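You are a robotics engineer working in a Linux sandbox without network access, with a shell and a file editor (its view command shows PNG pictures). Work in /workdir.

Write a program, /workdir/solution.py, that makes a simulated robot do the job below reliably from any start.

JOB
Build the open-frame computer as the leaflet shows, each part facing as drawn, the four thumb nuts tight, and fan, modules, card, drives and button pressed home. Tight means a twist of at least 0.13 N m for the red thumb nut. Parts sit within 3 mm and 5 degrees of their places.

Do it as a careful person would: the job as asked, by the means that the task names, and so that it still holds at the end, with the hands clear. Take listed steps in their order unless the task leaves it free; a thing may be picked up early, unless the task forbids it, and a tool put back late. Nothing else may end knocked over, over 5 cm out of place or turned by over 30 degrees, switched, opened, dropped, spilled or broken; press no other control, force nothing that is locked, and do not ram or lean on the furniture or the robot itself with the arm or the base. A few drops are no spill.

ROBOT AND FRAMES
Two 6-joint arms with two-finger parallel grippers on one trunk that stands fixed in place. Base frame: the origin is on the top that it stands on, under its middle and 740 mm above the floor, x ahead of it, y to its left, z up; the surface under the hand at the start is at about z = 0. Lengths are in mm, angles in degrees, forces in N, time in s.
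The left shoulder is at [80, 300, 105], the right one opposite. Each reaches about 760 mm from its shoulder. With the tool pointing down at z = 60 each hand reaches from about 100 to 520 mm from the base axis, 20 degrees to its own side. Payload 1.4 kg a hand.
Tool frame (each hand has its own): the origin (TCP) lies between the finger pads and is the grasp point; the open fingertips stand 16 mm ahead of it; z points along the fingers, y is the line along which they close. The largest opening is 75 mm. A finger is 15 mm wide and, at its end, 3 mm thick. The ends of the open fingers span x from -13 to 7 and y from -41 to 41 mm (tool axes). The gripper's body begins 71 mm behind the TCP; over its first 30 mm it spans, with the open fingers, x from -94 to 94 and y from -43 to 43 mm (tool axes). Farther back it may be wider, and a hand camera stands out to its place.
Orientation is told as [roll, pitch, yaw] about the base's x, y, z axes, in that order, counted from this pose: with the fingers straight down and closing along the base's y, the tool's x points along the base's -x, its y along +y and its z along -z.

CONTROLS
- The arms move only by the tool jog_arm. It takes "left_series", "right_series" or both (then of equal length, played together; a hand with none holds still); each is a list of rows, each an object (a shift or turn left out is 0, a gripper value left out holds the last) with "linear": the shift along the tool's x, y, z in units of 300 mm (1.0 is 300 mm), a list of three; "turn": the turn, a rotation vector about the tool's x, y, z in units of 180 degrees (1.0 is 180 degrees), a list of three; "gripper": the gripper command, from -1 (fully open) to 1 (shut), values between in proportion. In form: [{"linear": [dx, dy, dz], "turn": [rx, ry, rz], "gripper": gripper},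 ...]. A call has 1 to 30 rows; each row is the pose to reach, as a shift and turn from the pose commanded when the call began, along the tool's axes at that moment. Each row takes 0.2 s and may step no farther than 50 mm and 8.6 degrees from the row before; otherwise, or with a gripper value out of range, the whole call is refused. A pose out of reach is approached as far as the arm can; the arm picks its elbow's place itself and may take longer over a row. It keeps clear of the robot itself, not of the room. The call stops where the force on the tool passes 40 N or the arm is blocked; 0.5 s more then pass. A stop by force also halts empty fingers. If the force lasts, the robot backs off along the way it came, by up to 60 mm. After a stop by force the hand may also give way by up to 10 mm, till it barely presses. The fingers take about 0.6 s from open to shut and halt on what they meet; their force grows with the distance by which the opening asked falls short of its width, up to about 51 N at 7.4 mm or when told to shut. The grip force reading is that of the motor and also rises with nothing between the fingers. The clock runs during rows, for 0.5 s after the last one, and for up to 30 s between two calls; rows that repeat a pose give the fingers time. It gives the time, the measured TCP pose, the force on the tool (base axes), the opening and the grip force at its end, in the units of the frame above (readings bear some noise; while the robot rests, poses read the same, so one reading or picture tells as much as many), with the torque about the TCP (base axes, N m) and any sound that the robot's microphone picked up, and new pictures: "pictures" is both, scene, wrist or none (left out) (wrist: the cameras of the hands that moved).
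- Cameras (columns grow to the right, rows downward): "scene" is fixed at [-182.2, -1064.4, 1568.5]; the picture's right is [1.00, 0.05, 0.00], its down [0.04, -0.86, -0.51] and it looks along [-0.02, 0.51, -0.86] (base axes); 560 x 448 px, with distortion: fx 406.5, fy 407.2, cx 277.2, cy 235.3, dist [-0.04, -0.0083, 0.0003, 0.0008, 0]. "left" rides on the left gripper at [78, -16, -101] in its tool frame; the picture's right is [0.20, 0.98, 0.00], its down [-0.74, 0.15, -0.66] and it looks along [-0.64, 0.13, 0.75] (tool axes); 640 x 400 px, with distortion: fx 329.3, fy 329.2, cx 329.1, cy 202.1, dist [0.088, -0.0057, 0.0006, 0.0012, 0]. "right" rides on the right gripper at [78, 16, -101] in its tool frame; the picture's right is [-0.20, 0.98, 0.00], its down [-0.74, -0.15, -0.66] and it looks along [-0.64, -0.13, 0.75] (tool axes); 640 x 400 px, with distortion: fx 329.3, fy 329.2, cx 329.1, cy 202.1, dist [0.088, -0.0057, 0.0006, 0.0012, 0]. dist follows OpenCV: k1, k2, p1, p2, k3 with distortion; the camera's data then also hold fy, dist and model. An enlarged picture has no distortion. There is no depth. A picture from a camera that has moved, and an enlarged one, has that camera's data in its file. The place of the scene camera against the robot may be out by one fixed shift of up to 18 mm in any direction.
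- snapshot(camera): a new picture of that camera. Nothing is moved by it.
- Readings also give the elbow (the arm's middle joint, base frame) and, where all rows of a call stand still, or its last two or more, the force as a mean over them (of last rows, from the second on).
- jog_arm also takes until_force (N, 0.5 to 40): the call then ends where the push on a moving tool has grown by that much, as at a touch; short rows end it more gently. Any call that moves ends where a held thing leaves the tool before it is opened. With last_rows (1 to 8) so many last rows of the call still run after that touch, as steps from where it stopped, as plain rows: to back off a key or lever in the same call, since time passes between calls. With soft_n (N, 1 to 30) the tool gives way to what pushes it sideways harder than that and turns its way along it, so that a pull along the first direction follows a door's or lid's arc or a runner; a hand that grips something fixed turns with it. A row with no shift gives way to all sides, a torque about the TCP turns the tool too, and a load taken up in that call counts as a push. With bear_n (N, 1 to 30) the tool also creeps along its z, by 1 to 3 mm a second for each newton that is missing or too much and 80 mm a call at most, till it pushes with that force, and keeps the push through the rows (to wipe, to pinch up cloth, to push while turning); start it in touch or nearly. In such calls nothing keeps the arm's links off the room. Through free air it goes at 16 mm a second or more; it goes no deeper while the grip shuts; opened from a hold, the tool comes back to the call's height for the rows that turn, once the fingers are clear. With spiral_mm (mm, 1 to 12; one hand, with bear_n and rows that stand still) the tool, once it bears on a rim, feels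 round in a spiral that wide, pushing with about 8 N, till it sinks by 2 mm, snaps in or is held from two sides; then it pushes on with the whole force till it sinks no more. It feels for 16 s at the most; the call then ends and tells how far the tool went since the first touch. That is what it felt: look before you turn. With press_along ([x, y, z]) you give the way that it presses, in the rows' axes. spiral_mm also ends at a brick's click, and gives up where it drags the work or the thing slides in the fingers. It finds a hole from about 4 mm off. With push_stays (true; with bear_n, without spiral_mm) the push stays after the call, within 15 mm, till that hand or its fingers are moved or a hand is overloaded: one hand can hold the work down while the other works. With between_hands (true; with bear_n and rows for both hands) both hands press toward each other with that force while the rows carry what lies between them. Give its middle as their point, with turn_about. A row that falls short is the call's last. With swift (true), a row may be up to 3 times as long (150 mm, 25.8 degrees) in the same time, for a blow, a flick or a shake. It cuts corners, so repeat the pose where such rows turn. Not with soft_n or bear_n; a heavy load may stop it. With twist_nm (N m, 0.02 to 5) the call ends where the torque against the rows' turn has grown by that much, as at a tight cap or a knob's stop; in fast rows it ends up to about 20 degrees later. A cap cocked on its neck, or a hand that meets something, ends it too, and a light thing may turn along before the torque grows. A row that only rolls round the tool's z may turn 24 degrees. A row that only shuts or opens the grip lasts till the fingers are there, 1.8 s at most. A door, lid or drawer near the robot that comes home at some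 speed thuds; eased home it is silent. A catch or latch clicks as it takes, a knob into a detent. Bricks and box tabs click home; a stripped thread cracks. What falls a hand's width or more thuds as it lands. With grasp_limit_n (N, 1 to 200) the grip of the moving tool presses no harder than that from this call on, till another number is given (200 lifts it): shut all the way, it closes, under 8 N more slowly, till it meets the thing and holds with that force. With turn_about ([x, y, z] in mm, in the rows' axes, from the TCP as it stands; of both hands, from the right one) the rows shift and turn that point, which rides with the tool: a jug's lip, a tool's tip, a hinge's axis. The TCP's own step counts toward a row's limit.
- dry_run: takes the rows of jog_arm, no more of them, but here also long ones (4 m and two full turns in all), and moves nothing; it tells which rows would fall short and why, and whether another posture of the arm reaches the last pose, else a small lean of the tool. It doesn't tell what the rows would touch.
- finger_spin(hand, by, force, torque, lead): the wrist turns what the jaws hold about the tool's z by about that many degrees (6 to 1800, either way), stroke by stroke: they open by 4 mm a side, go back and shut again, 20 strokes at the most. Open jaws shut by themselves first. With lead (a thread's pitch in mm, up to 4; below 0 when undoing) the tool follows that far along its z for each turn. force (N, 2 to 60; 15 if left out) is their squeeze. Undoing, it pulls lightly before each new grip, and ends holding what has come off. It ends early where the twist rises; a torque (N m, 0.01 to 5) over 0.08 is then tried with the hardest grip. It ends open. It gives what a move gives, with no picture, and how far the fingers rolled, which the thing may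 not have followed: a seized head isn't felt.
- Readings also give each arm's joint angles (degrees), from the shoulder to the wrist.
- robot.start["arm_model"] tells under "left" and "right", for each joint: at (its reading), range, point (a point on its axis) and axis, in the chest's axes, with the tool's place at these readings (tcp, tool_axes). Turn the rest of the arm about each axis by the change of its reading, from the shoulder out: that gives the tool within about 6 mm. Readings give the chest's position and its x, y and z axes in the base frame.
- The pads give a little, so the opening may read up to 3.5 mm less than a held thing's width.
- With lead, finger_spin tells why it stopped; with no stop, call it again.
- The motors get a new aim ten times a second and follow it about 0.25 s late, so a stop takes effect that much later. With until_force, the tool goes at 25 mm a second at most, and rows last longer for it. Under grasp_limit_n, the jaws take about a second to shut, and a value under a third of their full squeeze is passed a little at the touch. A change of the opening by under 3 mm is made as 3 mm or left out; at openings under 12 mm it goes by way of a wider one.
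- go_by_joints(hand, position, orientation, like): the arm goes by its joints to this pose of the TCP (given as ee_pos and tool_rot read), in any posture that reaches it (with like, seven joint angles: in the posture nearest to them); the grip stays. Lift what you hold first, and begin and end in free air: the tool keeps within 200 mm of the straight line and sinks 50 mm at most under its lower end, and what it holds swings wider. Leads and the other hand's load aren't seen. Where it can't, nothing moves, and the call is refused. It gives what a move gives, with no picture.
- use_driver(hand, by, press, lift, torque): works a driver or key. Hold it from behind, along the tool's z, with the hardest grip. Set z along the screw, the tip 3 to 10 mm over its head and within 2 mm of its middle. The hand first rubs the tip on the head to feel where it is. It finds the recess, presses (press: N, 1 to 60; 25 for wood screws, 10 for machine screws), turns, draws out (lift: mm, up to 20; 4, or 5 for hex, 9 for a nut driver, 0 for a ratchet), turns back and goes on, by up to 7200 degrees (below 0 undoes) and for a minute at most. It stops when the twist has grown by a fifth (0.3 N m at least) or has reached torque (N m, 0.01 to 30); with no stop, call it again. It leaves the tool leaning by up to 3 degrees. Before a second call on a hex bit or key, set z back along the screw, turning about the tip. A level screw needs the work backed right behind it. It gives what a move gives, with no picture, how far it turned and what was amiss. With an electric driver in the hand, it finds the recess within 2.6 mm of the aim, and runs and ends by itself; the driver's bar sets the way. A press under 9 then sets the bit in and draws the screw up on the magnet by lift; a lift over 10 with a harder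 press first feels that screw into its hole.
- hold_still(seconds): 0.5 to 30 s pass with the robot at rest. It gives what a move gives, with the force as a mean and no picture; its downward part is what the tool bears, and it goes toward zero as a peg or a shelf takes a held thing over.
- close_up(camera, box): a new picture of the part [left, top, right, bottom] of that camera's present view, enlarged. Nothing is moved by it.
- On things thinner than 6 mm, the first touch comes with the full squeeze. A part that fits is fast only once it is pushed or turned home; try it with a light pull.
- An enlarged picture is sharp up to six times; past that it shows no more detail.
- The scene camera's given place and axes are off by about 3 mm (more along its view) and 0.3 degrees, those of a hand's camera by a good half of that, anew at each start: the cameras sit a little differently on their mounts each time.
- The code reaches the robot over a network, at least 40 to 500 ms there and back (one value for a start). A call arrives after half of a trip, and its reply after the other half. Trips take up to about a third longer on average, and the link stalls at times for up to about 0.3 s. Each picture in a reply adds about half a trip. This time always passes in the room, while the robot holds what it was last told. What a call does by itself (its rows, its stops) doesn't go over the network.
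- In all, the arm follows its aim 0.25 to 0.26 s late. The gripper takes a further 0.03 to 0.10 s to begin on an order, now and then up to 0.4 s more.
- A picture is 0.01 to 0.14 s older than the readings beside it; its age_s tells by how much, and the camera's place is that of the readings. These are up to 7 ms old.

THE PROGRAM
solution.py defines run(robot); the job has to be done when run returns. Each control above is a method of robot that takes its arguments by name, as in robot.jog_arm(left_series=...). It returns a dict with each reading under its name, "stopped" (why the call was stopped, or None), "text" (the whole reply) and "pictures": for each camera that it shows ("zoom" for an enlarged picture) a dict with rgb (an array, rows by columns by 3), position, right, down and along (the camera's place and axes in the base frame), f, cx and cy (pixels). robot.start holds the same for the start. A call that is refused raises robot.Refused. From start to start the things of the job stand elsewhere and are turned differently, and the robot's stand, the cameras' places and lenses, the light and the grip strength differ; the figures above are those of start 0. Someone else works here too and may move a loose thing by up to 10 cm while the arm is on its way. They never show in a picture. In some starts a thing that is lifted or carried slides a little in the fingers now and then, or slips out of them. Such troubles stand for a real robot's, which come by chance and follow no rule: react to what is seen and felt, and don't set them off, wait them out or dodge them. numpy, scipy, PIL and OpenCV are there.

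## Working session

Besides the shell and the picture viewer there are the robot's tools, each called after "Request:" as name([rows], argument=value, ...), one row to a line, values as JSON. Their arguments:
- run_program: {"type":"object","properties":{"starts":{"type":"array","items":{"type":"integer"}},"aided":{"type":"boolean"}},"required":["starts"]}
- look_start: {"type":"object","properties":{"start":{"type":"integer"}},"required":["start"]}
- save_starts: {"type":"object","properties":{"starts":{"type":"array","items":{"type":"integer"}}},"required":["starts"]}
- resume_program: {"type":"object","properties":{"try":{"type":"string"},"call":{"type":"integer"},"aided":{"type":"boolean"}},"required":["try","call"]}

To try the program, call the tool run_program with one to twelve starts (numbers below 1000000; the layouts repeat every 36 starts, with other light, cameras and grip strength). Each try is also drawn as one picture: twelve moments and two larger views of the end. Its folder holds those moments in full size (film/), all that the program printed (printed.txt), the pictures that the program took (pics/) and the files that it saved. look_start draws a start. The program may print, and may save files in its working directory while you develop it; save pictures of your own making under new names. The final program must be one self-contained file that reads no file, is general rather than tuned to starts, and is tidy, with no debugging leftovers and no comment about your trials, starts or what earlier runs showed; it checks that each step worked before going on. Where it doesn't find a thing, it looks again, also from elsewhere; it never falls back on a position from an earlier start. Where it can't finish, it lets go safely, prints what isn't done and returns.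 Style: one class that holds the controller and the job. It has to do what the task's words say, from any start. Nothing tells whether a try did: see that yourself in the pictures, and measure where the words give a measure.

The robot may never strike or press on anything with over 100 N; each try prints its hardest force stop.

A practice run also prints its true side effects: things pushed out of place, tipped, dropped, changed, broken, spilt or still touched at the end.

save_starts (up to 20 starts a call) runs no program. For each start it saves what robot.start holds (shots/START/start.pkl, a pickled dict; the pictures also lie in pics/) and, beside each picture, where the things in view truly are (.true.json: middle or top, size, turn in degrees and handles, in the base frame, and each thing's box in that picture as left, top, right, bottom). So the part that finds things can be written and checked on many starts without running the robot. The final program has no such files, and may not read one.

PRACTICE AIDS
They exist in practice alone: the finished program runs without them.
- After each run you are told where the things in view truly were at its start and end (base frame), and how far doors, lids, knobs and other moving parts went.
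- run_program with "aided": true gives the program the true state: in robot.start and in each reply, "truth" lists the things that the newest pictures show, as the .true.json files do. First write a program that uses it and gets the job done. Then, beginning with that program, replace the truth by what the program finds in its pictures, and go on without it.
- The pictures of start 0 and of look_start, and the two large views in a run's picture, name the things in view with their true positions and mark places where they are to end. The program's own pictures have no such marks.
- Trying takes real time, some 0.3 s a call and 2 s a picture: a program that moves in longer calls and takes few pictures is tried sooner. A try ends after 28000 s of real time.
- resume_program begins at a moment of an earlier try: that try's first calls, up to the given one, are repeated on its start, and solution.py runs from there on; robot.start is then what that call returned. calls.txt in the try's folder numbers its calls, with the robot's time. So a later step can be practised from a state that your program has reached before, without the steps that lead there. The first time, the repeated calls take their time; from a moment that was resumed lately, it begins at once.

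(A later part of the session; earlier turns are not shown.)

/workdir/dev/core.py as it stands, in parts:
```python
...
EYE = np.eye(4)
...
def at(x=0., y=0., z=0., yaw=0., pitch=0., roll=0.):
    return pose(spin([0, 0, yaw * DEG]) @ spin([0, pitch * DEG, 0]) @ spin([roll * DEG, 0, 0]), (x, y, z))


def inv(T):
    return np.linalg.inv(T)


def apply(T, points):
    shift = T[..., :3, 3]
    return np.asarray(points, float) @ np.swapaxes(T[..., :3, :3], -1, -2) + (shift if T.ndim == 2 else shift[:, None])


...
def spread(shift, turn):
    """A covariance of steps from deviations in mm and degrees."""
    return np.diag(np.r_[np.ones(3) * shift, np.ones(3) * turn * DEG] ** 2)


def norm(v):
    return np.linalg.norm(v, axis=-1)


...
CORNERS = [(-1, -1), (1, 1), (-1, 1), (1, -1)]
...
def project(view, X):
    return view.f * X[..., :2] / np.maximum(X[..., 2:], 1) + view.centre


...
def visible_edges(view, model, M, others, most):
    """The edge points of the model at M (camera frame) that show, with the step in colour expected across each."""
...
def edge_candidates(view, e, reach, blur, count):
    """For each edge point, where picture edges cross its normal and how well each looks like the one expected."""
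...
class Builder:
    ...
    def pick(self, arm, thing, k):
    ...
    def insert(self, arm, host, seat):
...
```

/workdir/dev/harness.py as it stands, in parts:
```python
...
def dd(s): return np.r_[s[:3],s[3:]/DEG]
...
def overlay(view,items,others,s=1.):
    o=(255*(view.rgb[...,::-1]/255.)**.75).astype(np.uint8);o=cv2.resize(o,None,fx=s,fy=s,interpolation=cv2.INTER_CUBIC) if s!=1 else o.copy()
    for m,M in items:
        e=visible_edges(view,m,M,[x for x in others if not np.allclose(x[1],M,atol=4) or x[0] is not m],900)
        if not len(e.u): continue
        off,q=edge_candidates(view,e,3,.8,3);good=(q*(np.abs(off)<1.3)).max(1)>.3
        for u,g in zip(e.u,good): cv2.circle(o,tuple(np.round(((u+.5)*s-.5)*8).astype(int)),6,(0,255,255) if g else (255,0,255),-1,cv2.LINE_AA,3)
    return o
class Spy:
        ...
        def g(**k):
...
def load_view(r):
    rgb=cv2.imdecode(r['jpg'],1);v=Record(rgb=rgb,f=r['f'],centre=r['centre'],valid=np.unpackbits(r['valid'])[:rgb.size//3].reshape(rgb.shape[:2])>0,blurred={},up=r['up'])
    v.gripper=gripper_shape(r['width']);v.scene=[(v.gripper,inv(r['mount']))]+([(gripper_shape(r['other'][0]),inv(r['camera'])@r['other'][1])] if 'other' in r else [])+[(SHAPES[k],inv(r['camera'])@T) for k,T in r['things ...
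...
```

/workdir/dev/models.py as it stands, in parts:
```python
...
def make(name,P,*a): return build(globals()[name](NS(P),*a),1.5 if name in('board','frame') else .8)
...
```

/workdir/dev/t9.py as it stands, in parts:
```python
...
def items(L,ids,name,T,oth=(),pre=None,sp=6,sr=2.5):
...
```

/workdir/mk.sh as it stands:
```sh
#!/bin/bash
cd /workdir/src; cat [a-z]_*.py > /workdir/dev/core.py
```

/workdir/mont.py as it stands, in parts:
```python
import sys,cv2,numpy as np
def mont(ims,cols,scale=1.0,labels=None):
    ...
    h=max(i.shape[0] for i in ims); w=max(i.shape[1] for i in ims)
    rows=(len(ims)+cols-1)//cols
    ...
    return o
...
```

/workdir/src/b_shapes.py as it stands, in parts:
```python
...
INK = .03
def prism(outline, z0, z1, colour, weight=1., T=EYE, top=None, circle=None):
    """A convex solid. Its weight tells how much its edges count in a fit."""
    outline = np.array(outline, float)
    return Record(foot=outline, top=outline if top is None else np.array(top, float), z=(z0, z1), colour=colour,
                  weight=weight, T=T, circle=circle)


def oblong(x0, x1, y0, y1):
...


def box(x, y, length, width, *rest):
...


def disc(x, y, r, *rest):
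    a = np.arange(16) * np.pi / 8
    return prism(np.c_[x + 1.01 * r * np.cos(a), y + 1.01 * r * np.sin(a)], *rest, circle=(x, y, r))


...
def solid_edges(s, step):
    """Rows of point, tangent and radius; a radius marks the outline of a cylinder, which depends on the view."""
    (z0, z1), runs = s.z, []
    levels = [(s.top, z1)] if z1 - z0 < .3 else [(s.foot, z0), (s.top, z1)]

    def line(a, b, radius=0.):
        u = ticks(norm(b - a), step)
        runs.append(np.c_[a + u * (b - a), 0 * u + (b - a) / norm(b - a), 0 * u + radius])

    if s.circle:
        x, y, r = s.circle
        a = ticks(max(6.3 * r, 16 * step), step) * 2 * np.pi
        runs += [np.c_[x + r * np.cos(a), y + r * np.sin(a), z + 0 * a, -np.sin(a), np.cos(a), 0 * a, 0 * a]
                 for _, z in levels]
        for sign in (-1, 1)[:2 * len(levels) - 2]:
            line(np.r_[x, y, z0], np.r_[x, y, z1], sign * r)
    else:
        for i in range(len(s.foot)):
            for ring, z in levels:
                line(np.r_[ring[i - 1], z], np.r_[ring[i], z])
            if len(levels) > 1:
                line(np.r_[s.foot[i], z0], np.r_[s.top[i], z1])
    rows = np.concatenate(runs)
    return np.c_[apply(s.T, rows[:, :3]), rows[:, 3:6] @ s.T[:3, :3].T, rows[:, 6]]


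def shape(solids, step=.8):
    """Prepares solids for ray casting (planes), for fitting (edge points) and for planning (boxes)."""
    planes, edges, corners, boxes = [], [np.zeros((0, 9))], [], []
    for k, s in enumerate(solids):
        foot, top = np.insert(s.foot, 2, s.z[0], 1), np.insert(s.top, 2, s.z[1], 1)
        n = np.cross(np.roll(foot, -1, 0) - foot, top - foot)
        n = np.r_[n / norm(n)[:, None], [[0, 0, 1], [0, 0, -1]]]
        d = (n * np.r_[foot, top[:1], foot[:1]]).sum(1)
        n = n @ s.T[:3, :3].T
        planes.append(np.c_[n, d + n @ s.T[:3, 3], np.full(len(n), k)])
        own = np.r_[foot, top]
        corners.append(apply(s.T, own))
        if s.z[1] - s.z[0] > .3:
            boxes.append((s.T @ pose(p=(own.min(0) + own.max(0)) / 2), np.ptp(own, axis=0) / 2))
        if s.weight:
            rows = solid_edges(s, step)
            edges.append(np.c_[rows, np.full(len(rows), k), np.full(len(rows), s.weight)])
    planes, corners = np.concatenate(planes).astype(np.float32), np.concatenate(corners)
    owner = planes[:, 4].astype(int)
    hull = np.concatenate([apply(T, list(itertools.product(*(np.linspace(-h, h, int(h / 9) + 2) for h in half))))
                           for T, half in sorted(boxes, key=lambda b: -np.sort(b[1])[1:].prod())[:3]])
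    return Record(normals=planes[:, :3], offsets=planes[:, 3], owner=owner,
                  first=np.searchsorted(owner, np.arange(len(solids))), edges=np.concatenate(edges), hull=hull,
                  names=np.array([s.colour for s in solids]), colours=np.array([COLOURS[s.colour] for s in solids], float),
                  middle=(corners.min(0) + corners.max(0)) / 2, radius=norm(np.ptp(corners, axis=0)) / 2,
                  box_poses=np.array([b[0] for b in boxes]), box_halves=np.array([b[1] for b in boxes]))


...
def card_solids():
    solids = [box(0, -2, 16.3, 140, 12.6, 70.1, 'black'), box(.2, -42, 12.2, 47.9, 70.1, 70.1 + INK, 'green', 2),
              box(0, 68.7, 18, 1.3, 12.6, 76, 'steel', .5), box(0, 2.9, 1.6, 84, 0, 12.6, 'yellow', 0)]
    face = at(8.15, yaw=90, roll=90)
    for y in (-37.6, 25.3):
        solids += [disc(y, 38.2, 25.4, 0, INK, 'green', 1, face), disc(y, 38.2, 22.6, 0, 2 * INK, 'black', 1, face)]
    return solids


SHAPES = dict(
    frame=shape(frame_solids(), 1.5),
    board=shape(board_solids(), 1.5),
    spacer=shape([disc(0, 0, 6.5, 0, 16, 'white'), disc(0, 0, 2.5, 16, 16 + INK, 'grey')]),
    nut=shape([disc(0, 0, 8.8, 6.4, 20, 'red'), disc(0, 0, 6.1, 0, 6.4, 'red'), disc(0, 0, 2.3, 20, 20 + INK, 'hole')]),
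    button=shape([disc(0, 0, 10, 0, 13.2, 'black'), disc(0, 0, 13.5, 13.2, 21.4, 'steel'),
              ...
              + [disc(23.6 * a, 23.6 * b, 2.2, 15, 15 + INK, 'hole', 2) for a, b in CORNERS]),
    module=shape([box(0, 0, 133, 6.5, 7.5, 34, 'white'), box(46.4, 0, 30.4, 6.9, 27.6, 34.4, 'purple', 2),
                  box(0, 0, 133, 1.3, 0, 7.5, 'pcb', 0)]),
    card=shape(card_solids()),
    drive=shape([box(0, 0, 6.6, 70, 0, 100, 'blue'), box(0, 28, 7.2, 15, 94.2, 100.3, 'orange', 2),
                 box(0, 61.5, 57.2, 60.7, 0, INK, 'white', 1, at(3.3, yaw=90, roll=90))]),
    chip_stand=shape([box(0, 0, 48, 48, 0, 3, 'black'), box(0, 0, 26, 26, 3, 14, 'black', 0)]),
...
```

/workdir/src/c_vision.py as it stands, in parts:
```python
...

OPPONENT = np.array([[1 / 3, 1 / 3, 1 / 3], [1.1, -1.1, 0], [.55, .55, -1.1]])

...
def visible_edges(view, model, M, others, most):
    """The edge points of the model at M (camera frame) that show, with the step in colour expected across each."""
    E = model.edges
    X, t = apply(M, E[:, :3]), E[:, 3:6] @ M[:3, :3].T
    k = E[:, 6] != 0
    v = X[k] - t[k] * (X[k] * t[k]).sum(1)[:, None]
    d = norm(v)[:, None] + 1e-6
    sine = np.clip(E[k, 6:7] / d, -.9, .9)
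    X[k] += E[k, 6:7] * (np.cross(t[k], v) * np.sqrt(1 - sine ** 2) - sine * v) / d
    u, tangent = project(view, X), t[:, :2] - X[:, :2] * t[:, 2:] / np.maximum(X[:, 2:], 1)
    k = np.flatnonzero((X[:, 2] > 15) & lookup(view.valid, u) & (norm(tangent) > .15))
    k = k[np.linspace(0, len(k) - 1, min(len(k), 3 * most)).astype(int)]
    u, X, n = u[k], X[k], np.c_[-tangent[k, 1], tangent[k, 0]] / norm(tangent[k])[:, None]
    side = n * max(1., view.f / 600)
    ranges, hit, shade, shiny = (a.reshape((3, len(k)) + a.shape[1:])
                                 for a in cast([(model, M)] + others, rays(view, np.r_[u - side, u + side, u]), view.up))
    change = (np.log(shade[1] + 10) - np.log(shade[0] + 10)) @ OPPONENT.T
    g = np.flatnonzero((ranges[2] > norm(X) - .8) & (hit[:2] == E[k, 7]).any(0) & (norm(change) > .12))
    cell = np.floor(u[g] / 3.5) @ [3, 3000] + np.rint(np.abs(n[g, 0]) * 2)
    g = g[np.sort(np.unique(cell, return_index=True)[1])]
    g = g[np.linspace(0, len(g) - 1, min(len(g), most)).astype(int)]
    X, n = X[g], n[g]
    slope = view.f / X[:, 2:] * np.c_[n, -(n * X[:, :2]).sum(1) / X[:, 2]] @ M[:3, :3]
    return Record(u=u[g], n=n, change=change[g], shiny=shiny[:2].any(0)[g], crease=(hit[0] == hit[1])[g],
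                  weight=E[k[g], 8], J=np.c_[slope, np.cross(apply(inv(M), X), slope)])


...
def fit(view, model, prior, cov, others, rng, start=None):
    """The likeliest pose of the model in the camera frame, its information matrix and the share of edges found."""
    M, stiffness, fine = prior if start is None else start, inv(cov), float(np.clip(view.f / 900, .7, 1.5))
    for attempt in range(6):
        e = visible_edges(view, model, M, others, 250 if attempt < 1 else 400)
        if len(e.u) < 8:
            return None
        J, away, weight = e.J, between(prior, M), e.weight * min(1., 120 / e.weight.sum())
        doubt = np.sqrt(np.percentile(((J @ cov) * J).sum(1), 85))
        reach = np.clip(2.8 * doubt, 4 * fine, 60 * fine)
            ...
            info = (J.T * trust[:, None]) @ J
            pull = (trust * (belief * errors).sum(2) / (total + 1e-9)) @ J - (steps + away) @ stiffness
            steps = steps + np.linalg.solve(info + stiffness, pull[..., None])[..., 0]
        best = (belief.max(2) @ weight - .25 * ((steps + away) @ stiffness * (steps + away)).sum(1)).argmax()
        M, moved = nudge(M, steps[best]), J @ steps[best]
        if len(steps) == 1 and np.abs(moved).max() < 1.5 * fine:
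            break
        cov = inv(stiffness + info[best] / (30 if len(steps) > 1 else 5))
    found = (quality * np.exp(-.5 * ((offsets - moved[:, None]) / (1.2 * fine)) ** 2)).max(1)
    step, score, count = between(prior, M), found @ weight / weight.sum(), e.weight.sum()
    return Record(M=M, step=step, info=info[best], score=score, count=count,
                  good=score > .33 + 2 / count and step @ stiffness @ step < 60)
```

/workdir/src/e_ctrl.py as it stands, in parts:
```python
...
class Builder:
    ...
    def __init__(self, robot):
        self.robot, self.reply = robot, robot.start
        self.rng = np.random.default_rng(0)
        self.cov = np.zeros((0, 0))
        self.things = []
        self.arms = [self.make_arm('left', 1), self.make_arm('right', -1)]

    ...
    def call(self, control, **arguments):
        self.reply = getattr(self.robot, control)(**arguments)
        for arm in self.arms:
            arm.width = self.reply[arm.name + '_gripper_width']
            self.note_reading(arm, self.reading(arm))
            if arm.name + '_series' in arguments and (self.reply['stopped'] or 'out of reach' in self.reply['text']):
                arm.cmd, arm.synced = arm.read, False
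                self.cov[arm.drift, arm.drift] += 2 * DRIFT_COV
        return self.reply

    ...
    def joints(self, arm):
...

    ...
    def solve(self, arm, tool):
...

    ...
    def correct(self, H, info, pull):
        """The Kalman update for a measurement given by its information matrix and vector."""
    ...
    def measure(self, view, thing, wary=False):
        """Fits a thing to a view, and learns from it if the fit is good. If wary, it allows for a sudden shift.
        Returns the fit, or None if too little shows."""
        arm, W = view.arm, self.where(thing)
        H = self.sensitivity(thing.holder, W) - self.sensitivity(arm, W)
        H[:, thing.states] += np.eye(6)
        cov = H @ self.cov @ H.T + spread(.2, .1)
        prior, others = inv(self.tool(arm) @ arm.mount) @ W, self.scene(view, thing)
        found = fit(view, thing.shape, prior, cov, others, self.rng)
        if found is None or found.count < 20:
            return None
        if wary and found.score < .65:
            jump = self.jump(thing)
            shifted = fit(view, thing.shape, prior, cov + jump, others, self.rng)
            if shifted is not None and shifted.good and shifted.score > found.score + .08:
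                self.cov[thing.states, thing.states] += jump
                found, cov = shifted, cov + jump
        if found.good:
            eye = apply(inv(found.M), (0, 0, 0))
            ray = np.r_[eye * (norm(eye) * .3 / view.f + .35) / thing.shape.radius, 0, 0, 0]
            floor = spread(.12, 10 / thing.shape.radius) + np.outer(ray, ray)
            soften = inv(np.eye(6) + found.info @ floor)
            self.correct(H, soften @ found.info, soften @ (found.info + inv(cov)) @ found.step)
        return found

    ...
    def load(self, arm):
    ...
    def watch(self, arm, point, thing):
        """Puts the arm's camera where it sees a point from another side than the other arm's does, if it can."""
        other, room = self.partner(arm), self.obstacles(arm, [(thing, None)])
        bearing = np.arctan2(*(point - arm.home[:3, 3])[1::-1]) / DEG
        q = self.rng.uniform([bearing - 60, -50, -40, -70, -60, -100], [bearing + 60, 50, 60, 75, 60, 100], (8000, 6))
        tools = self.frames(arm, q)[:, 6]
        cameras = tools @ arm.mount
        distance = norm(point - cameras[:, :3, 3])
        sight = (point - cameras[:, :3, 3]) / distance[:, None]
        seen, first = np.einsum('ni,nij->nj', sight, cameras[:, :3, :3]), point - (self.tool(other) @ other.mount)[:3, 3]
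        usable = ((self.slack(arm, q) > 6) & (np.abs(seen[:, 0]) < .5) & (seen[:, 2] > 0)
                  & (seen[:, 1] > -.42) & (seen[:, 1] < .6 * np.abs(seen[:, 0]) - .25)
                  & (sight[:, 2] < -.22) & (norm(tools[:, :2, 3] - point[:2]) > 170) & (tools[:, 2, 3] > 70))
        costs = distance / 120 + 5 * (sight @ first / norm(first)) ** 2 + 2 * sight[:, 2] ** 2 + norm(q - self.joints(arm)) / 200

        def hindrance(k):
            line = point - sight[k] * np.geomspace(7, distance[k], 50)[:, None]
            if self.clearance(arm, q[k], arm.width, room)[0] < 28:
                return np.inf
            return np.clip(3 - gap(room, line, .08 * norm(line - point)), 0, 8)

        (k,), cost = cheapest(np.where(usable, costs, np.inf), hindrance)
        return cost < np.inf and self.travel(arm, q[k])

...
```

View /tmp/m.png

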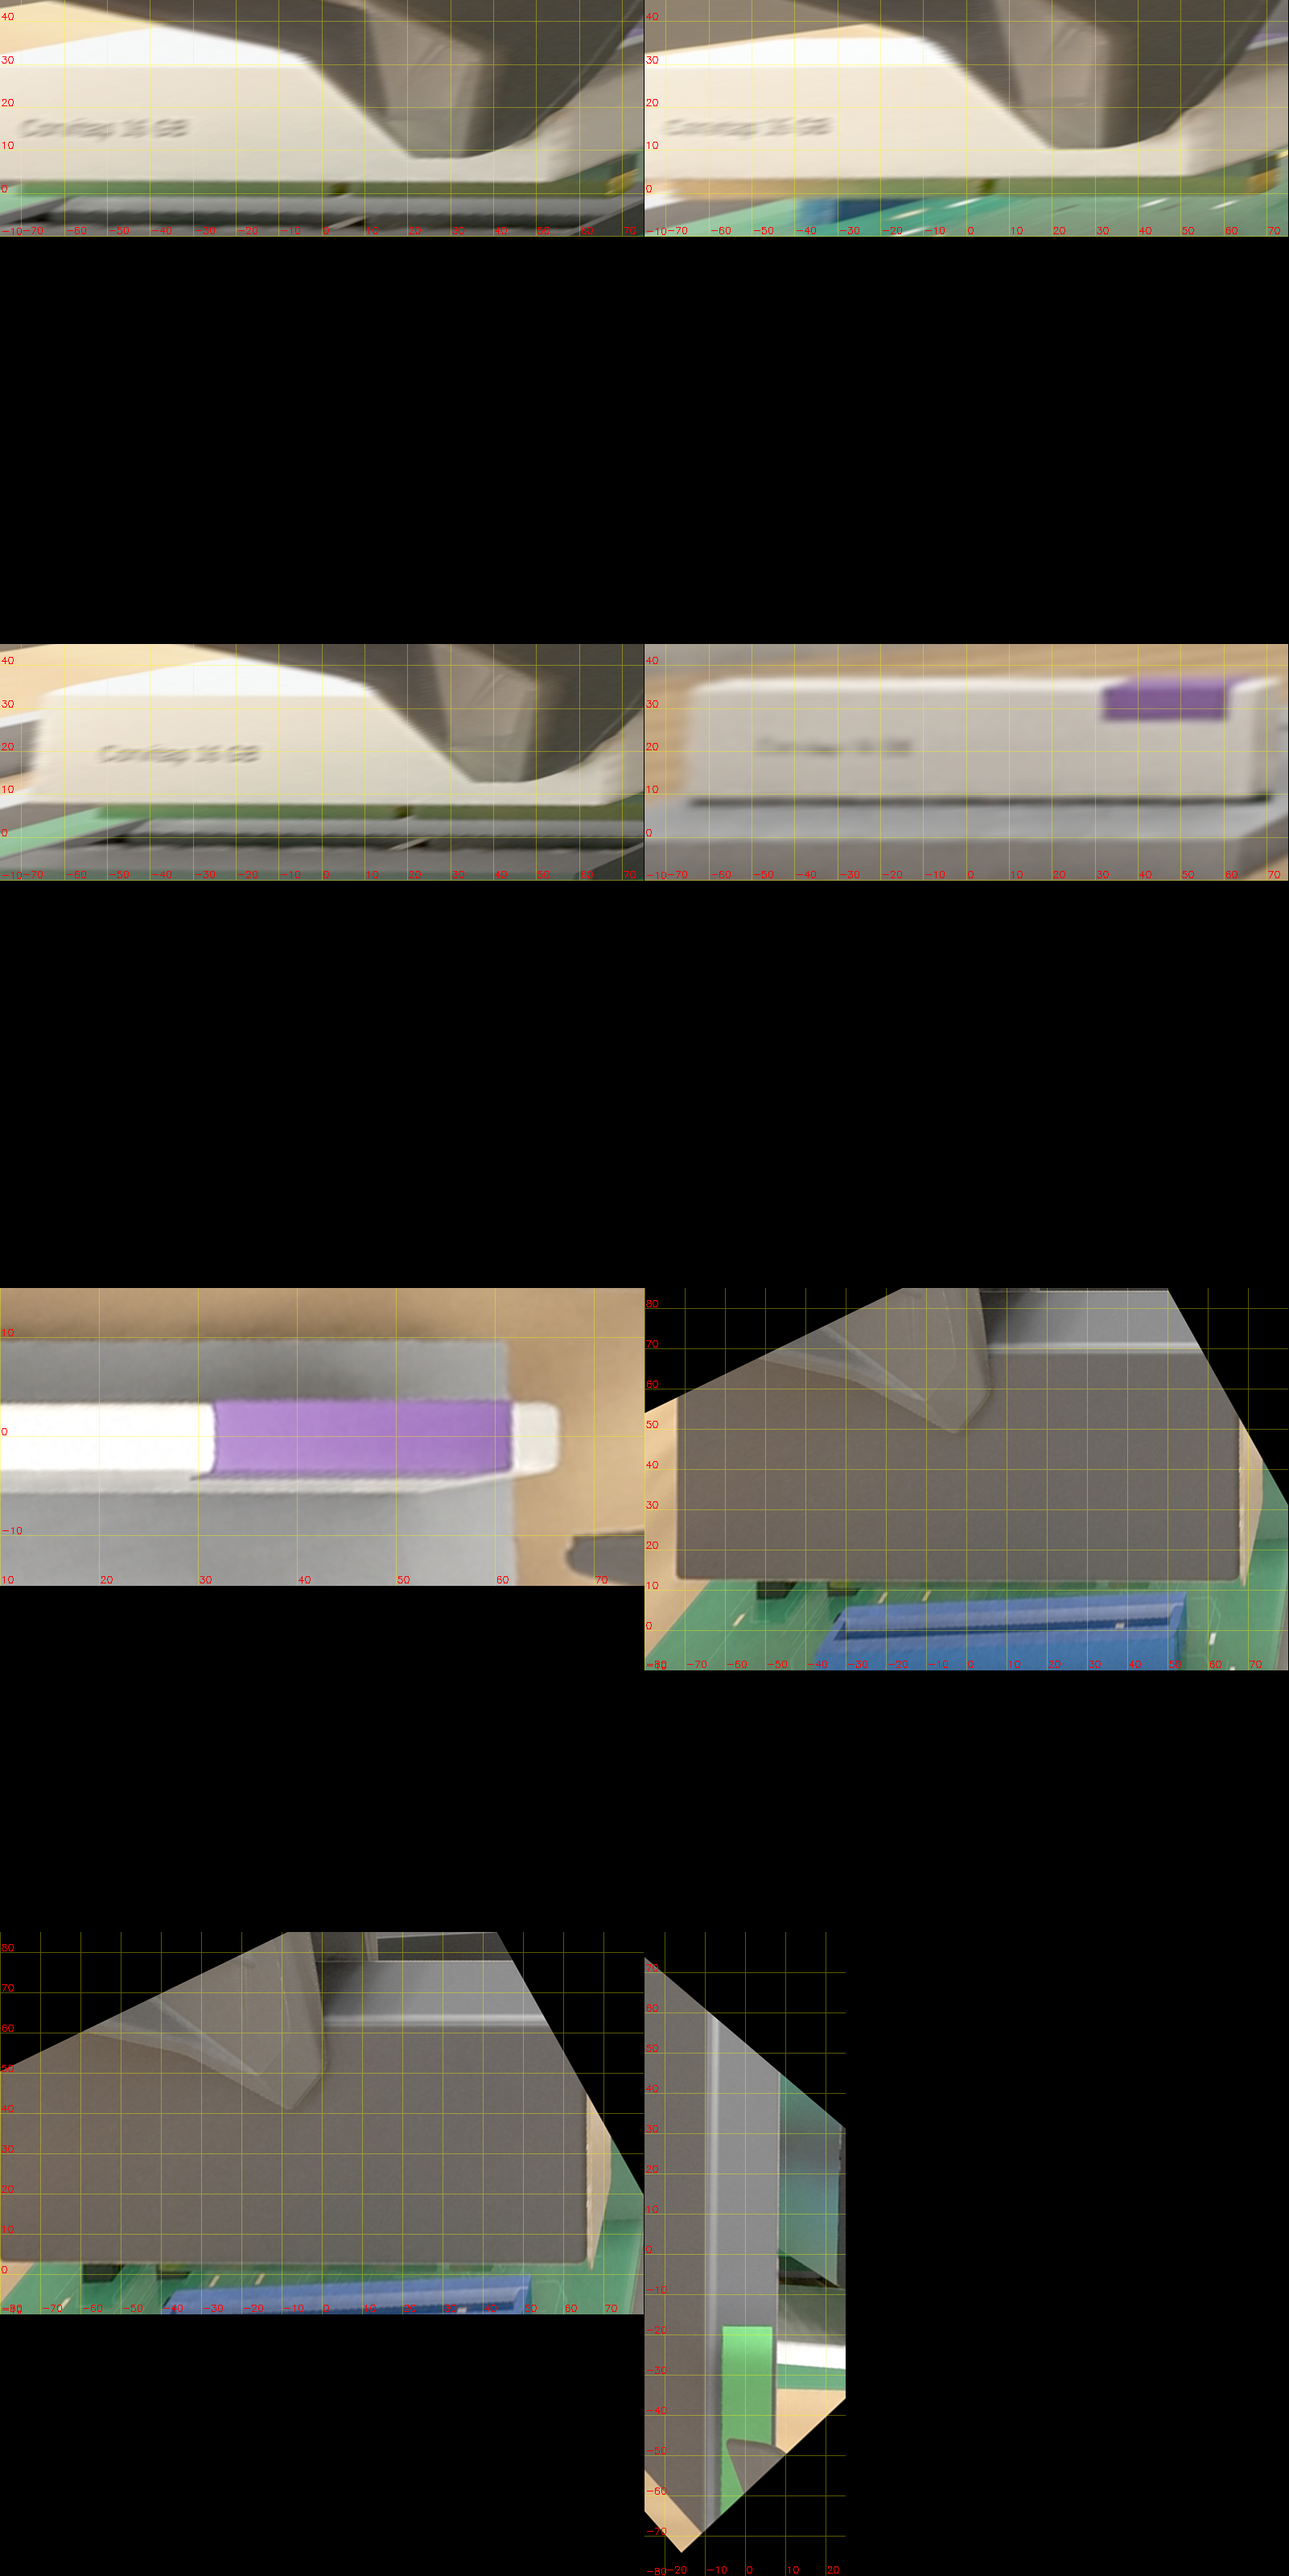

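```bash
cd /workdir; python - <<'E'
def sub(p,*pairs):
    s=open(p).read()
    for a,b in pairs:
        assert s.count(a)==1,(p,a,s.count(a));s=s.replace(a,b)
    open(p,'w').write(s)
sub('src/b_shapes.py',
("weight=weight, T=T, circle=circle)","weight=weight, T=T, circle=circle, bevel=0.)"),
('''def disc(x''','''def rounded(bevel, solid):
    """The box with its edges taken off."""
    solid.bevel = bevel
    return solid


def disc(x'''),
('''    """Rows of point, tangent and radius; a radius marks the outline of a cylinder, which depends on the view."""
    (z0, z1), runs = s.z, []
''','''    """For each edge, rows of point, tangent and radius; a radius marks the outline of a cylinder."""
    (z0, z1), runs = s.z, []
    if s.bevel:
        low, high = np.r_[s.foot[0], z0], np.r_[s.foot[2], z1]
        cores = [(low + cut, high - cut) for cut in s.bevel * (1 - np.eye(3))]
        return [run for a, b in cores for run in solid_edges(prism(oblong(a[0], b[0], a[1], b[1]), a[2], b[2], ''), step)]
'''),
('''    rows = np.concatenate(runs)
    return np.c_[apply(s.T, rows[:, :3]), rows[:, 3:6] @ s.T[:3, :3].T, rows[:, 6]]
''','''    return [np.c_[apply(s.T, rows[:, :3]), rows[:, 3:6] @ s.T[:3, :3].T, rows[:, 6]] for rows in runs]
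'''),
("np.zeros((0, 9))","np.zeros((0, 10))"),
('''        n = n @ s.T[:3, :3].T
''','''        if s.bevel:
            a, b = np.nonzero(np.triu(np.abs(n @ n.T) < .5))
            n, d = np.r_[n, (n[a] + n[b]) / 2 ** .5], np.r_[d, (d[a] + d[b] - s.bevel) / 2 ** .5]
        n = n @ s.T[:3, :3].T
'''),
('''        if s.weight:
            rows = solid_edges(s, step)
            edges.append(np.c_[rows, np.full(len(rows), k), np.full(len(rows), s.weight)])
''','''        for rows in solid_edges(s, step) if s.weight else ():
            edges.append(np.c_[rows, np.tile([k, s.weight, len(edges)], (len(rows), 1))])
'''),
("""                  middle=(corners""","""                  sharp=np.array([not s.bevel for s in solids]), middle=(corners"""),
(""" / 2, radius=norm(np.ptp(corners, axis=0)) / 2,
                  box_poses""",""" / 2,
                  radius=norm(np.ptp(corners, axis=0)) / 2,
                  box_poses"""),
("""    solids = [box(0, -2, 16.3, 140, 12.6, 70.1, 'black'), box(.2, -42, 12.2, 47.9, 70.1, 70.1 + INK, 'green', 2),
              box(0, 68.7, 18, 1.3, 12.6, 76, 'steel', .5), box(0, 2.9, 1.6, 84, 0, 12.6, 'yellow', 0)]
    face = at(8.15, yaw=90, roll=90)""","""    solids = [rounded(1.2, box(0, -4.9, 17, 140.6, 12, 70.1, 'black')), box(0, -44.9, 12.2, 47.9, 70.1, 70.1 + INK, 'green', 2),
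              box(0, 65.8, 18, 1.3, 12, 76, 'steel', .5), box(0, 0, 1.6, 84, 0, 12, 'yellow', .3)]
    face = at(8.5, yaw=90, roll=90)"""),
("for y in (-37.6, 25.3):","for y in (-40.5, 22.4):"),
("""shape([box(0, 0, 133, 6.5, 7.5, 34, 'white'), box(46.4, 0, 30.4, 6.9, 27.6, 34.4, 'purple', 2),
                  box(0, 0, 133, 1.3, 0, 7.5, 'pcb', 0)])""","""shape([rounded(.7, box(0, 0, 133, 6.8, 7.7, 34, 'white')), rounded(.7, box(46.5, 0, 30, 7.1, 27, 34.2, 'purple', 2)),
                  box(0, 0, 133, 1.3, 0, 7.7, 'yellow', .3)])"""),
("""shape([box(0, 0, 6.6, 70, 0, 100, 'blue'), box(0, 28, 7.2, 15, 94.2, 100.3, 'orange', 2),
                 box(0, 61.5, 57.2, 60.7, 0, INK, 'white', 1, at(3.3, yaw=90, roll=90))])""",
"""shape([rounded(.5, box(0, 0, 7, 70, 6, 100, 'blue')), rounded(.5, box(0, 27.7, 7.4, 15, 94, 100.2, 'orange', 2)),
                 box(0, -6, 7, 58, 0, 6, 'black', .5), box(0, 61.5, 57, 61, 0, INK, 'white', 1, at(3.5, yaw=90, roll=90))])"""),
)
sub('src/c_vision.py',
("""    g = np.flatnonzero((ranges[2] > norm(X) - .8) & (hit[:2] == E[k, 7]).any(0) & (norm(change) > .12))
""","""    g = np.flatnonzero((ranges[2] > norm(X) - .8) & (hit[:2] == E[k, 7]).any(0) & (norm(change) > .12)
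                       & ((hit[0] != hit[1]) | model.sharp[E[k, 7].astype(int)]))
"""),
("weight=E[k[g], 8], J=","weight=E[k[g], 8], run=E[k[g], 9], depth=X[:, 2], J="),
('''    found = (quality * np.exp(-.5 * ((offsets - moved[:, None]) / (1.2 * fine)) ** 2)).max(1)
''','''    found = (quality * np.exp(-.5 * ((offsets - moved[:, None]) / (1.2 * fine)) ** 2)).max(1)
    seen = (belief * offsets).sum(2)[best] / (total[best] + 1e-9) - moved
    runs = e.run == np.unique(e.run)[:, None]
    flaws = runs @ ((MODEL_ERROR * view.f / e.depth) ** 2 + (.25 * fine) ** 2) / runs.sum(1)
    shared = runs * trust[best]
    weighted = J.T * trust[best] - (shared @ J).T / (shared.sum(1) + 1 / flaws) @ shared
'''),
("Record(M=M, step=step, info=info[best], score=score, count=count,","Record(M=M, step=step, info=weighted @ J, pull=weighted @ (seen + J @ step), score=score, count=count,"),
('''    """The likeliest pose of the model in the camera frame, its information matrix and the share of edges found."""''',
'''    """The likeliest pose of the model in the camera frame, the share of its edges found, and the information matrix
    and vector that the view gives about the step from the prior, given that each edge of the model may be a little off."""'''),
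("OPPONENT = np","MODEL_ERROR = .2\nOPPONENT = np"),
)
sub('src/e_ctrl.py',
('''            eye = apply(inv(found.M), (0, 0, 0))
            ray = np.r_[eye * (norm(eye) * .3 / view.f + .35) / thing.shape.radius, 0, 0, 0]
            floor = spread(.12, 10 / thing.shape.radius) + np.outer(ray, ray)
            soften = inv(np.eye(6) + found.info @ floor)
            self.correct(H, soften @ found.info, soften @ (found.info + inv(cov)) @ found.step)
''','''            eye = apply(inv(found.M), (0, 0, 0))
            ray = np.r_[eye * (norm(eye) * .2 / view.f + .25) / thing.shape.radius, 0, 0, 0]
            soften = inv(np.eye(6) + found.info @ (spread(.1, 7 / thing.shape.radius) + np.outer(ray, ray)))
            self.correct(H, soften @ found.info, soften @ found.pull)
'''),
("""        costs = distance / 120 + 5 * (sight @ first / norm(first)) ** 2 + 2 * sight[:, 2] ** 2 + norm(q - self.joints(arm)) / 200
""","""        costs = (distance / 120 + 4 * (sight @ first / norm(first)) ** 2 + 2 * (sight[:, :2] @ first[:2] / norm(first[:2])) ** 2
                 + 2 * sight[:, 2] ** 2 + norm(q - self.joints(arm)) / 200)
"""),
("""        for arm in self.arms:
            arm.width = self""","""        self.snapped |= 'snap' in str(self.reply.get('heard'))
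        for arm in self.arms:
            arm.width = self"""),
("        self.things = []\n","        self.things, self.snapped = [], False\n"),
)
E
./mk.sh; cat > /tmp/b.py <<'E'
import sys;sys.path.insert(0,'/workdir/dev')
from harness import *
D=pickle.load(open('/workdir/runs/032_start21/log.pkl','rb'));rng=np.random.default_rng(0)
for kind,ids in [('module',(21,22,23,26,27,62,63,69)),('drive',(125,126,127,128,129,130)),('card',(71,72,73,76,77,97,100,101))]:
  for i in ids:
    r=D['views'][i];v=load_view(r);f0=[f for f in r['fits'] if f[0]==kind][0];M=f0[1]@(at(y=2.9) if kind=='card' else EYE)
    others=[x for x in v.scene if not (x[0] is SHAPES[kind] and norm(x[1][:3,3]-M[:3,3])<15)]
    f=fit(v,SHAPES[kind],M,spread(1.5,1.5),others,rng);C=inv(f.info+inv(spread(20,20)))
    print(kind,i,f'{f0[2]:.2f}->{f.score:.2f}',dd(f.step),dd(C@f.pull),'sd',dd(np.sqrt(np.diag(C))))
E
python /tmp/b.py
```

```text
module 21 0.69->0.75 [-0.53 -0.83  1.48 -0.99 -1.33  0.02] [-2.72 -0.68  5.44  0.09  0.57  0.24] sd [3.02 1.1  5.49 2.12 2.77 0.41]
module 22 0.67->0.72 [-1.26 -0.09  1.93  0.5  -0.48  0.07] [-0.88 -0.08  1.34  0.17 -0.61  0.02] sd [1.63 0.34 2.38 0.55 1.19 0.21]
module 23 0.66->0.64 [ 0.29  0.28 -0.28  0.36 -2.15 -0.32] [ 1.74  0.27 -2.47 -0.54 -3.14 -0.59] sd [2.79 1.22 4.12 2.46 2.09 0.44]
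module 26 0.75->0.75 [ 0.1   0.08  0.04  0.01 -1.81 -0.25] [-0.24 -0.03  0.49 -0.24 -1.58 -0.29] sd [1.9  0.33 2.85 0.69 1.44 0.25]
module 27 0.43->0.57 [-0.25 -0.22 -0.42 -0.68 -0.18  0.03] [ 0.19 -0.28 -0.3  -0.5  -0.16  0.06] sd [2.51 0.41 0.5  0.46 0.17 0.12]
module 62 0.67->0.72 [ 0.05 -0.11  1.06  0.04  0.03  0.06] [-1.1  -0.28  2.76  0.03  1.06  0.12] sd [1.83 0.31 2.72 0.7  1.37 0.23]
module 63 0.52->0.56 [ 0.55 -0.29 -0.14 -0.59  0.26  0.04] [ 1.97 -0.52  0.24 -0.43  0.17 -0.02] sd [2.93 0.48 0.82 0.49 0.26 0.16]
module 69 0.49->0.54 [-0.22 -0.06  0.35 -0.62 -0.17  0.05] [ 0.31 -0.12  0.43 -0.53 -0.12  0.03] sd [3.06 0.45 0.59 0.43 0.18 0.13]
drive 125 0.45->0.51 [ 0.05 -0.05  0.29  0.36  0.05  0.08] [ 0.07 -1.09  0.6   0.14  0.07 -0.01] sd [0.24 2.77 0.85 0.61 0.1  0.17]
drive 126 0.41->0.40 [-0.2   0.11  0.22 -0.29  0.06  0.18] [-0.19  0.38  0.18 -0.35  0.02  0.09] sd [0.19 1.71 0.29 0.27 0.08 0.14]
drive 127 0.53->0.41 [-0.57  3.21 -0.25 -0.9  -0.18 -0.08] [-0.57  2.84 -0.21 -1.04 -0.17 -0.05] sd [0.24 1.81 0.32 0.42 0.1  0.22]
drive 128 0.53->0.44 [-0.43  2.91 -0.4   0.05 -0.02 -0.22] [-0.29  2.11 -0.23  0.09 -0.02 -0.18] sd [0.28 2.06 0.42 0.39 0.12 0.24]
drive 129 0.65->0.72 [ 0.54 -0.06  0.36  0.11  0.68 -0.94] [ 0.33 -0.02  0.29  0.15  0.84 -0.91] sd [0.6  0.16 0.23 0.12 0.58 0.59]
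drive 130 0.50->0.39 [-0.2   1.6  -0.06 -2.28 -0.41 -0.34] [-0.16  1.18 -0.05 -2.28 -0.41 -0.27] sd [0.21 1.62 0.32 0.52 0.12 0.22]
card 71 0.37->0.41 [-0.34 -1.06  0.23 -0.05  0.54 -0.29] [-0.42 -2.42  0.43 -0.19  0.51 -0.46] sd [0.24 1.4  0.24 0.13 0.18 0.12]
card 72 0.36->0.35 [ 0.08  0.11  0.02  0.1   0.14 -0.15] [ 0.12 -0.03 -0.05  0.05  0.15 -0.22] sd [0.68 3.58 0.11 0.1  0.14 0.52]
card 73 0.37->0.41 [ 0.12 -0.38  0.03 -0.01 -0.03 -0.19] [ 0.09 -0.72 -0.04 -0.03 -0.01 -0.3 ] sd [0.31 1.62 0.11 0.08 0.17 0.24]
card 76 0.45->0.49 [ 0.33  0.39  0.02  0.03 -0.15 -0.05] [ 0.3   0.31 -0.06 -0.05 -0.08 -0.08] sd [0.14 0.8  0.11 0.08 0.18 0.09]
card 77 0.57->0.50 [-1.66  0.6   1.55  0.29  0.83  0.25] [-1.81  0.75  1.76  0.43  0.73  0.37] sd [0.44 0.33 0.51 0.25 0.29 0.21]
card 97 0.64->0.40 [-2.69  2.76  3.37 -0.55  0.36 -0.63] [-3.28  3.26  4.05 -0.06  0.22 -0.23] sd [0.46 0.34 0.53 0.34 0.26 0.27]
card 100 0.51->0.62 [ 0.34 -1.26  0.33 -0.04 -0.18 -0.03] [ 0.4  -1.76  0.38 -0.11 -0.29 -0.09] sd [0.2  1.27 0.28 0.14 0.19 0.09]
card 101 0.56->0.73 [-2.59  3.05  3.22  0.13 -0.2  -0.43] [-2.82  3.32  3.5   0.29 -0.25 -0.27] sd [0.42 0.3  0.39 0.24 0.29 0.21]
```

```bash
cd /workdir; cat > cal.py <<'E'
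# cal.py kind : refines the numbers marked P(...) against logged views
import sys,glob,copy;sys.path.insert(0,'/workdir/dev')
from harness import *
from mont import mont
class Par:
    def __init__(s): s.d=np.zeros(60);s.i=0;s.v=[]
    def __call__(s,v):
        if len(s.v)<=s.i: s.v.append(v)
        s.i+=1;return v+s.d[s.i-1]
P=Par()
def B(x0,x1,y0,y1,z0,z1,*r): return prism(oblong(x0,x1,y0,y1),z0,z1,*r)
def card():
    h,top,bot,end=P(8.5),P(70.1),P(12),P(65.2);g=P(6.1);bx=P(9)
    s=[rounded(P(1.2),B(-h,h,-75,end,bot,top,'black')),B(-g,g,P(-68.9),P(-21),top,top+INK,'green',2),B(P(-9),bx,end,P(66.5),P(12),76,'steel',.5),B(-.8,.8,P(-42),P(42),0,bot,'yellow',.3)]
    face=at(h,yaw=90,roll=90);z,r1,r2=P(38.2),P(25.4),P(22.6)
    for y in(P(-40.5),P(22.4)): s+=[disc(y,z,r1,0,INK,'green',1,face),disc(y,z,r2,0,2*INK,'black',1,face)]
    return s
def module():
    h,z,b=P(3.4),P(7.7),P(.7);g=P(3.55);e=P(66.5)
    return [rounded(b,B(-66.5,66.5,-h,h,z,34,'white')),rounded(b,B(P(31.5),P(61.5),-g,g,P(27),P(34.2),'purple',2)),B(-e,e,-.65,.65,P(0),z,'yellow',.3)]
def drive():
    h,z,b=P(3.5),P(6),P(.5);g=P(3.7);w=P(28.5)
    return [rounded(b,B(-h,h,-35,35,z,100,'blue')),rounded(b,B(-g,g,P(20.2),P(35.2),P(94),P(100.2),'orange',2)),B(-h,h,-35,P(23),P(0),z,'black',.5),B(-w,w,P(31),P(92),0,INK,'white',1,at(h,yaw=90,roll=90))]
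def fan():
    t=15;c=P(23.6);r=P(2.2)
    return [box(0,0,56,56,P(0),t,'black'),disc(0,0,P(26.3),t,t+INK,'teal',.5),disc(0,0,P(8),t,P(t+.2),'white',2)]+[disc(c*a,c*b,r,t,t+INK,'hole',2) for a,b in CORNERS]
def button():
    a,b=P(13.2),P(21.4)
    return [disc(0,0,P(10),0,a,'black'),disc(0,0,13.5,a,b,'steel'),disc(0,0,P(9.55),b,P(23.4),'green')]
kind=sys.argv[1];make=globals()[kind];pre=at(y=2.9) if kind=='card' else EYE
def build(d):
    P.d=d;P.i=0;m=shape(make());return m
views=[]
for f in sorted(glob.glob('/workdir/runs/0[1-9]*/log.pkl')):
    n=int(f.split('/')[-2][:3])
    if n<11: continue
    try: D=pickle.load(open(f,'rb'))
    except Exception: continue
    for r in D['views']:
        for x in r['fits']:
            if x[0]==kind and x[3] and x[2]>.4 and r['f']/norm(x[1][:3,3])>1.2: views.append((r,x[1]@(pre if n<=32 else EYE),x[2]))
eyes=np.array([apply(inv(M),(0,0,0)) for _,M,_ in views]);eyes=np.c_[eyes/norm(eyes)[:,None],[.3*np.log(r['f']/norm(M[:3,3])) for r,M,_ in views]];pick=[int(np.argmax([v[2] for v in views]))]
while len(pick)<min(36,len(views)): pick.append(int(cdist(eyes,eyes[pick]).min(1).argmax()))
print(len(views),'views');items=[]
for k in pick:
    r,M,_=views[k];v=load_view(r);items.append([v,M,[x for x in v.scene if not (x[0] is SHAPES[kind] and norm(x[1][:3,3]-M[:3,3])<15)]])
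d=np.zeros(60);rng=np.random.default_rng(0);build(d);n=len(P.v)
for it in range(5):
    m=build(d);dE=[]
    for j in range(n):
        for h in(.002,-.002):
            e=build(d+h*np.eye(60)[j]).edges
            if e.shape==m.edges.shape: break
        dE.append((e-m.edges)[:,:7]/h)
    dE=np.array(dE);mi=copy.copy(m);mi.edges=m.edges.copy();mi.edges[:,9]=np.arange(len(m.edges));A=np.eye(n)/1.**2;b=-d[:n]/1.**2;sc=[]
    for item in items:
        v,M,o=item;f=fit(v,m,M,spread(1.,1.),o,rng)
        if f is None or f.score<.35: continue
        item[1]=M=f.M;sc.append(f.score);e=visible_edges(v,mi,M,o,500);fine=float(np.clip(v.f/900,.7,1.5));off,q=edge_candidates(v,e,5*fine,fine,4);idx=e.run.astype(int)
        s=(2 if it<2 else 1)*fine;be=q*np.exp(-.5*(off/s)**2);t=be.sum(1);res=(be*off).sum(1)/(t+1e-9);w=t/(t+.15)/s**2
        K=(dE[:,idx,:3]*e.J[:,:3]).sum(2).T
        cyl=m.edges[idx,6]!=0
        if cyl.any():
            X=apply(M,m.edges[idx,:3]);side=np.sign(((e.u-project(v,X))*e.n).sum(1))*np.sign(m.edges[idx,6]);K+=(dE[:,idx,6]*cyl*side*v.f/e.depth).T
        run=m.edges[idx,9];R=run==np.unique(run)[:,None];fl=R@((.06*v.f/e.depth)**2+(.25*fine)**2)/R.sum(1);sh=R*w
        F=np.c_[e.J,K];W=F.T*w-(sh@F).T/(sh.sum(1)+1/fl)@sh;H=W@F;g=W@res;H[:6,:6]+=inv(spread(3,3));S=H[6:,:6]@inv(H[:6,:6])
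        A+=H[6:,6:]-S@H[:6,6:];b+=g[6:]-S@g[:6]
    d[:n]+=np.linalg.solve(A,b);print(it,len(sc),np.mean(sc).round(3))
sd=np.sqrt(np.diag(inv(A)));print('  '.join(f'{v:g}->{v+x:.2f}({s:.2f})' for v,x,s in zip(P.v,d,sd)))
m=build(d);cv2.imwrite('/tmp/m.png',mont([np.ascontiguousarray(overlay(v,[(m,M)],o)[::-1,::-1]) for v,M,o in items[:12]],4,.6,['']*12))
E
for k in module drive fan button card; do echo $k; python cal.py $k; done
```

```text
module
67 views
0 36 0.651
1 36 0.684
2 36 0.687
3 36 0.715
4 36 0.722
3.4->3.28(0.02)  7.7->8.87(0.11)  0.7->0.00(0.02)  3.55->3.46(0.03)  66.5->68.16(0.21)  31.5->31.72(0.16)  61.5->61.59(0.07)  27->26.57(0.09)  34.2->34.60(0.06)  0->0.35(0.15)
drive
101 views
0 31 0.599
1 36 0.609
2 36 0.618
3 35 0.624
4 35 0.624
3.5->3.37(0.02)  6->6.17(0.30)  0.5->0.02(0.02)  3.7->3.82(0.04)  28.5->28.16(0.03)  20.2->19.84(0.20)  35.2->35.31(0.24)  94->94.76(0.19)  100.2->100.42(0.14)  23->22.90(0.10)  0->-0.16(0.31)  31->31.20(0.28)  92->92.27(0.15)
fan
28 views
0 28 0.59
1 28 0.682
2 28 0.599
3 28 0.602
4 28 0.683
23.6->23.63(0.01)  2.2->2.16(0.01)  0->0.21(0.03)  26.3->26.21(0.02)  8->8.00(1.00)  15.2->15.20(1.00)
button
27 views
0 27 0.652
1 27 0.66
2 27 0.658
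3 27 0.659
4 27 0.66
13.2->12.92(0.05)  21.4->20.97(0.05)  10->10.10(0.03)  9.55->9.47(0.02)  23.4->22.91(0.05)
card
34 views
0 34 0.504
1 34 0.514
2 34 0.525
3 34 0.529
4 34 0.536
8.5->8.84(0.04)  70.1->70.59(0.05)  12->11.36(0.11)  65.2->67.50(0.29)  6.1->6.15(0.04)  9->9.06(0.07)  1.2->1.40(0.08)  -68.9->-68.34(0.15)  -21->-19.99(0.20)  -9->-8.72(0.14)  66.5->68.71(0.28)  12->11.60(0.24)  -42->-42.09(0.22)  42->43.30(0.41)  38.2->39.42(0.25)  25.4->25.25(0.14)  22.6->22.62(0.15)  -40.5->-39.96(0.14)  22.4->22.52(0.25)
```

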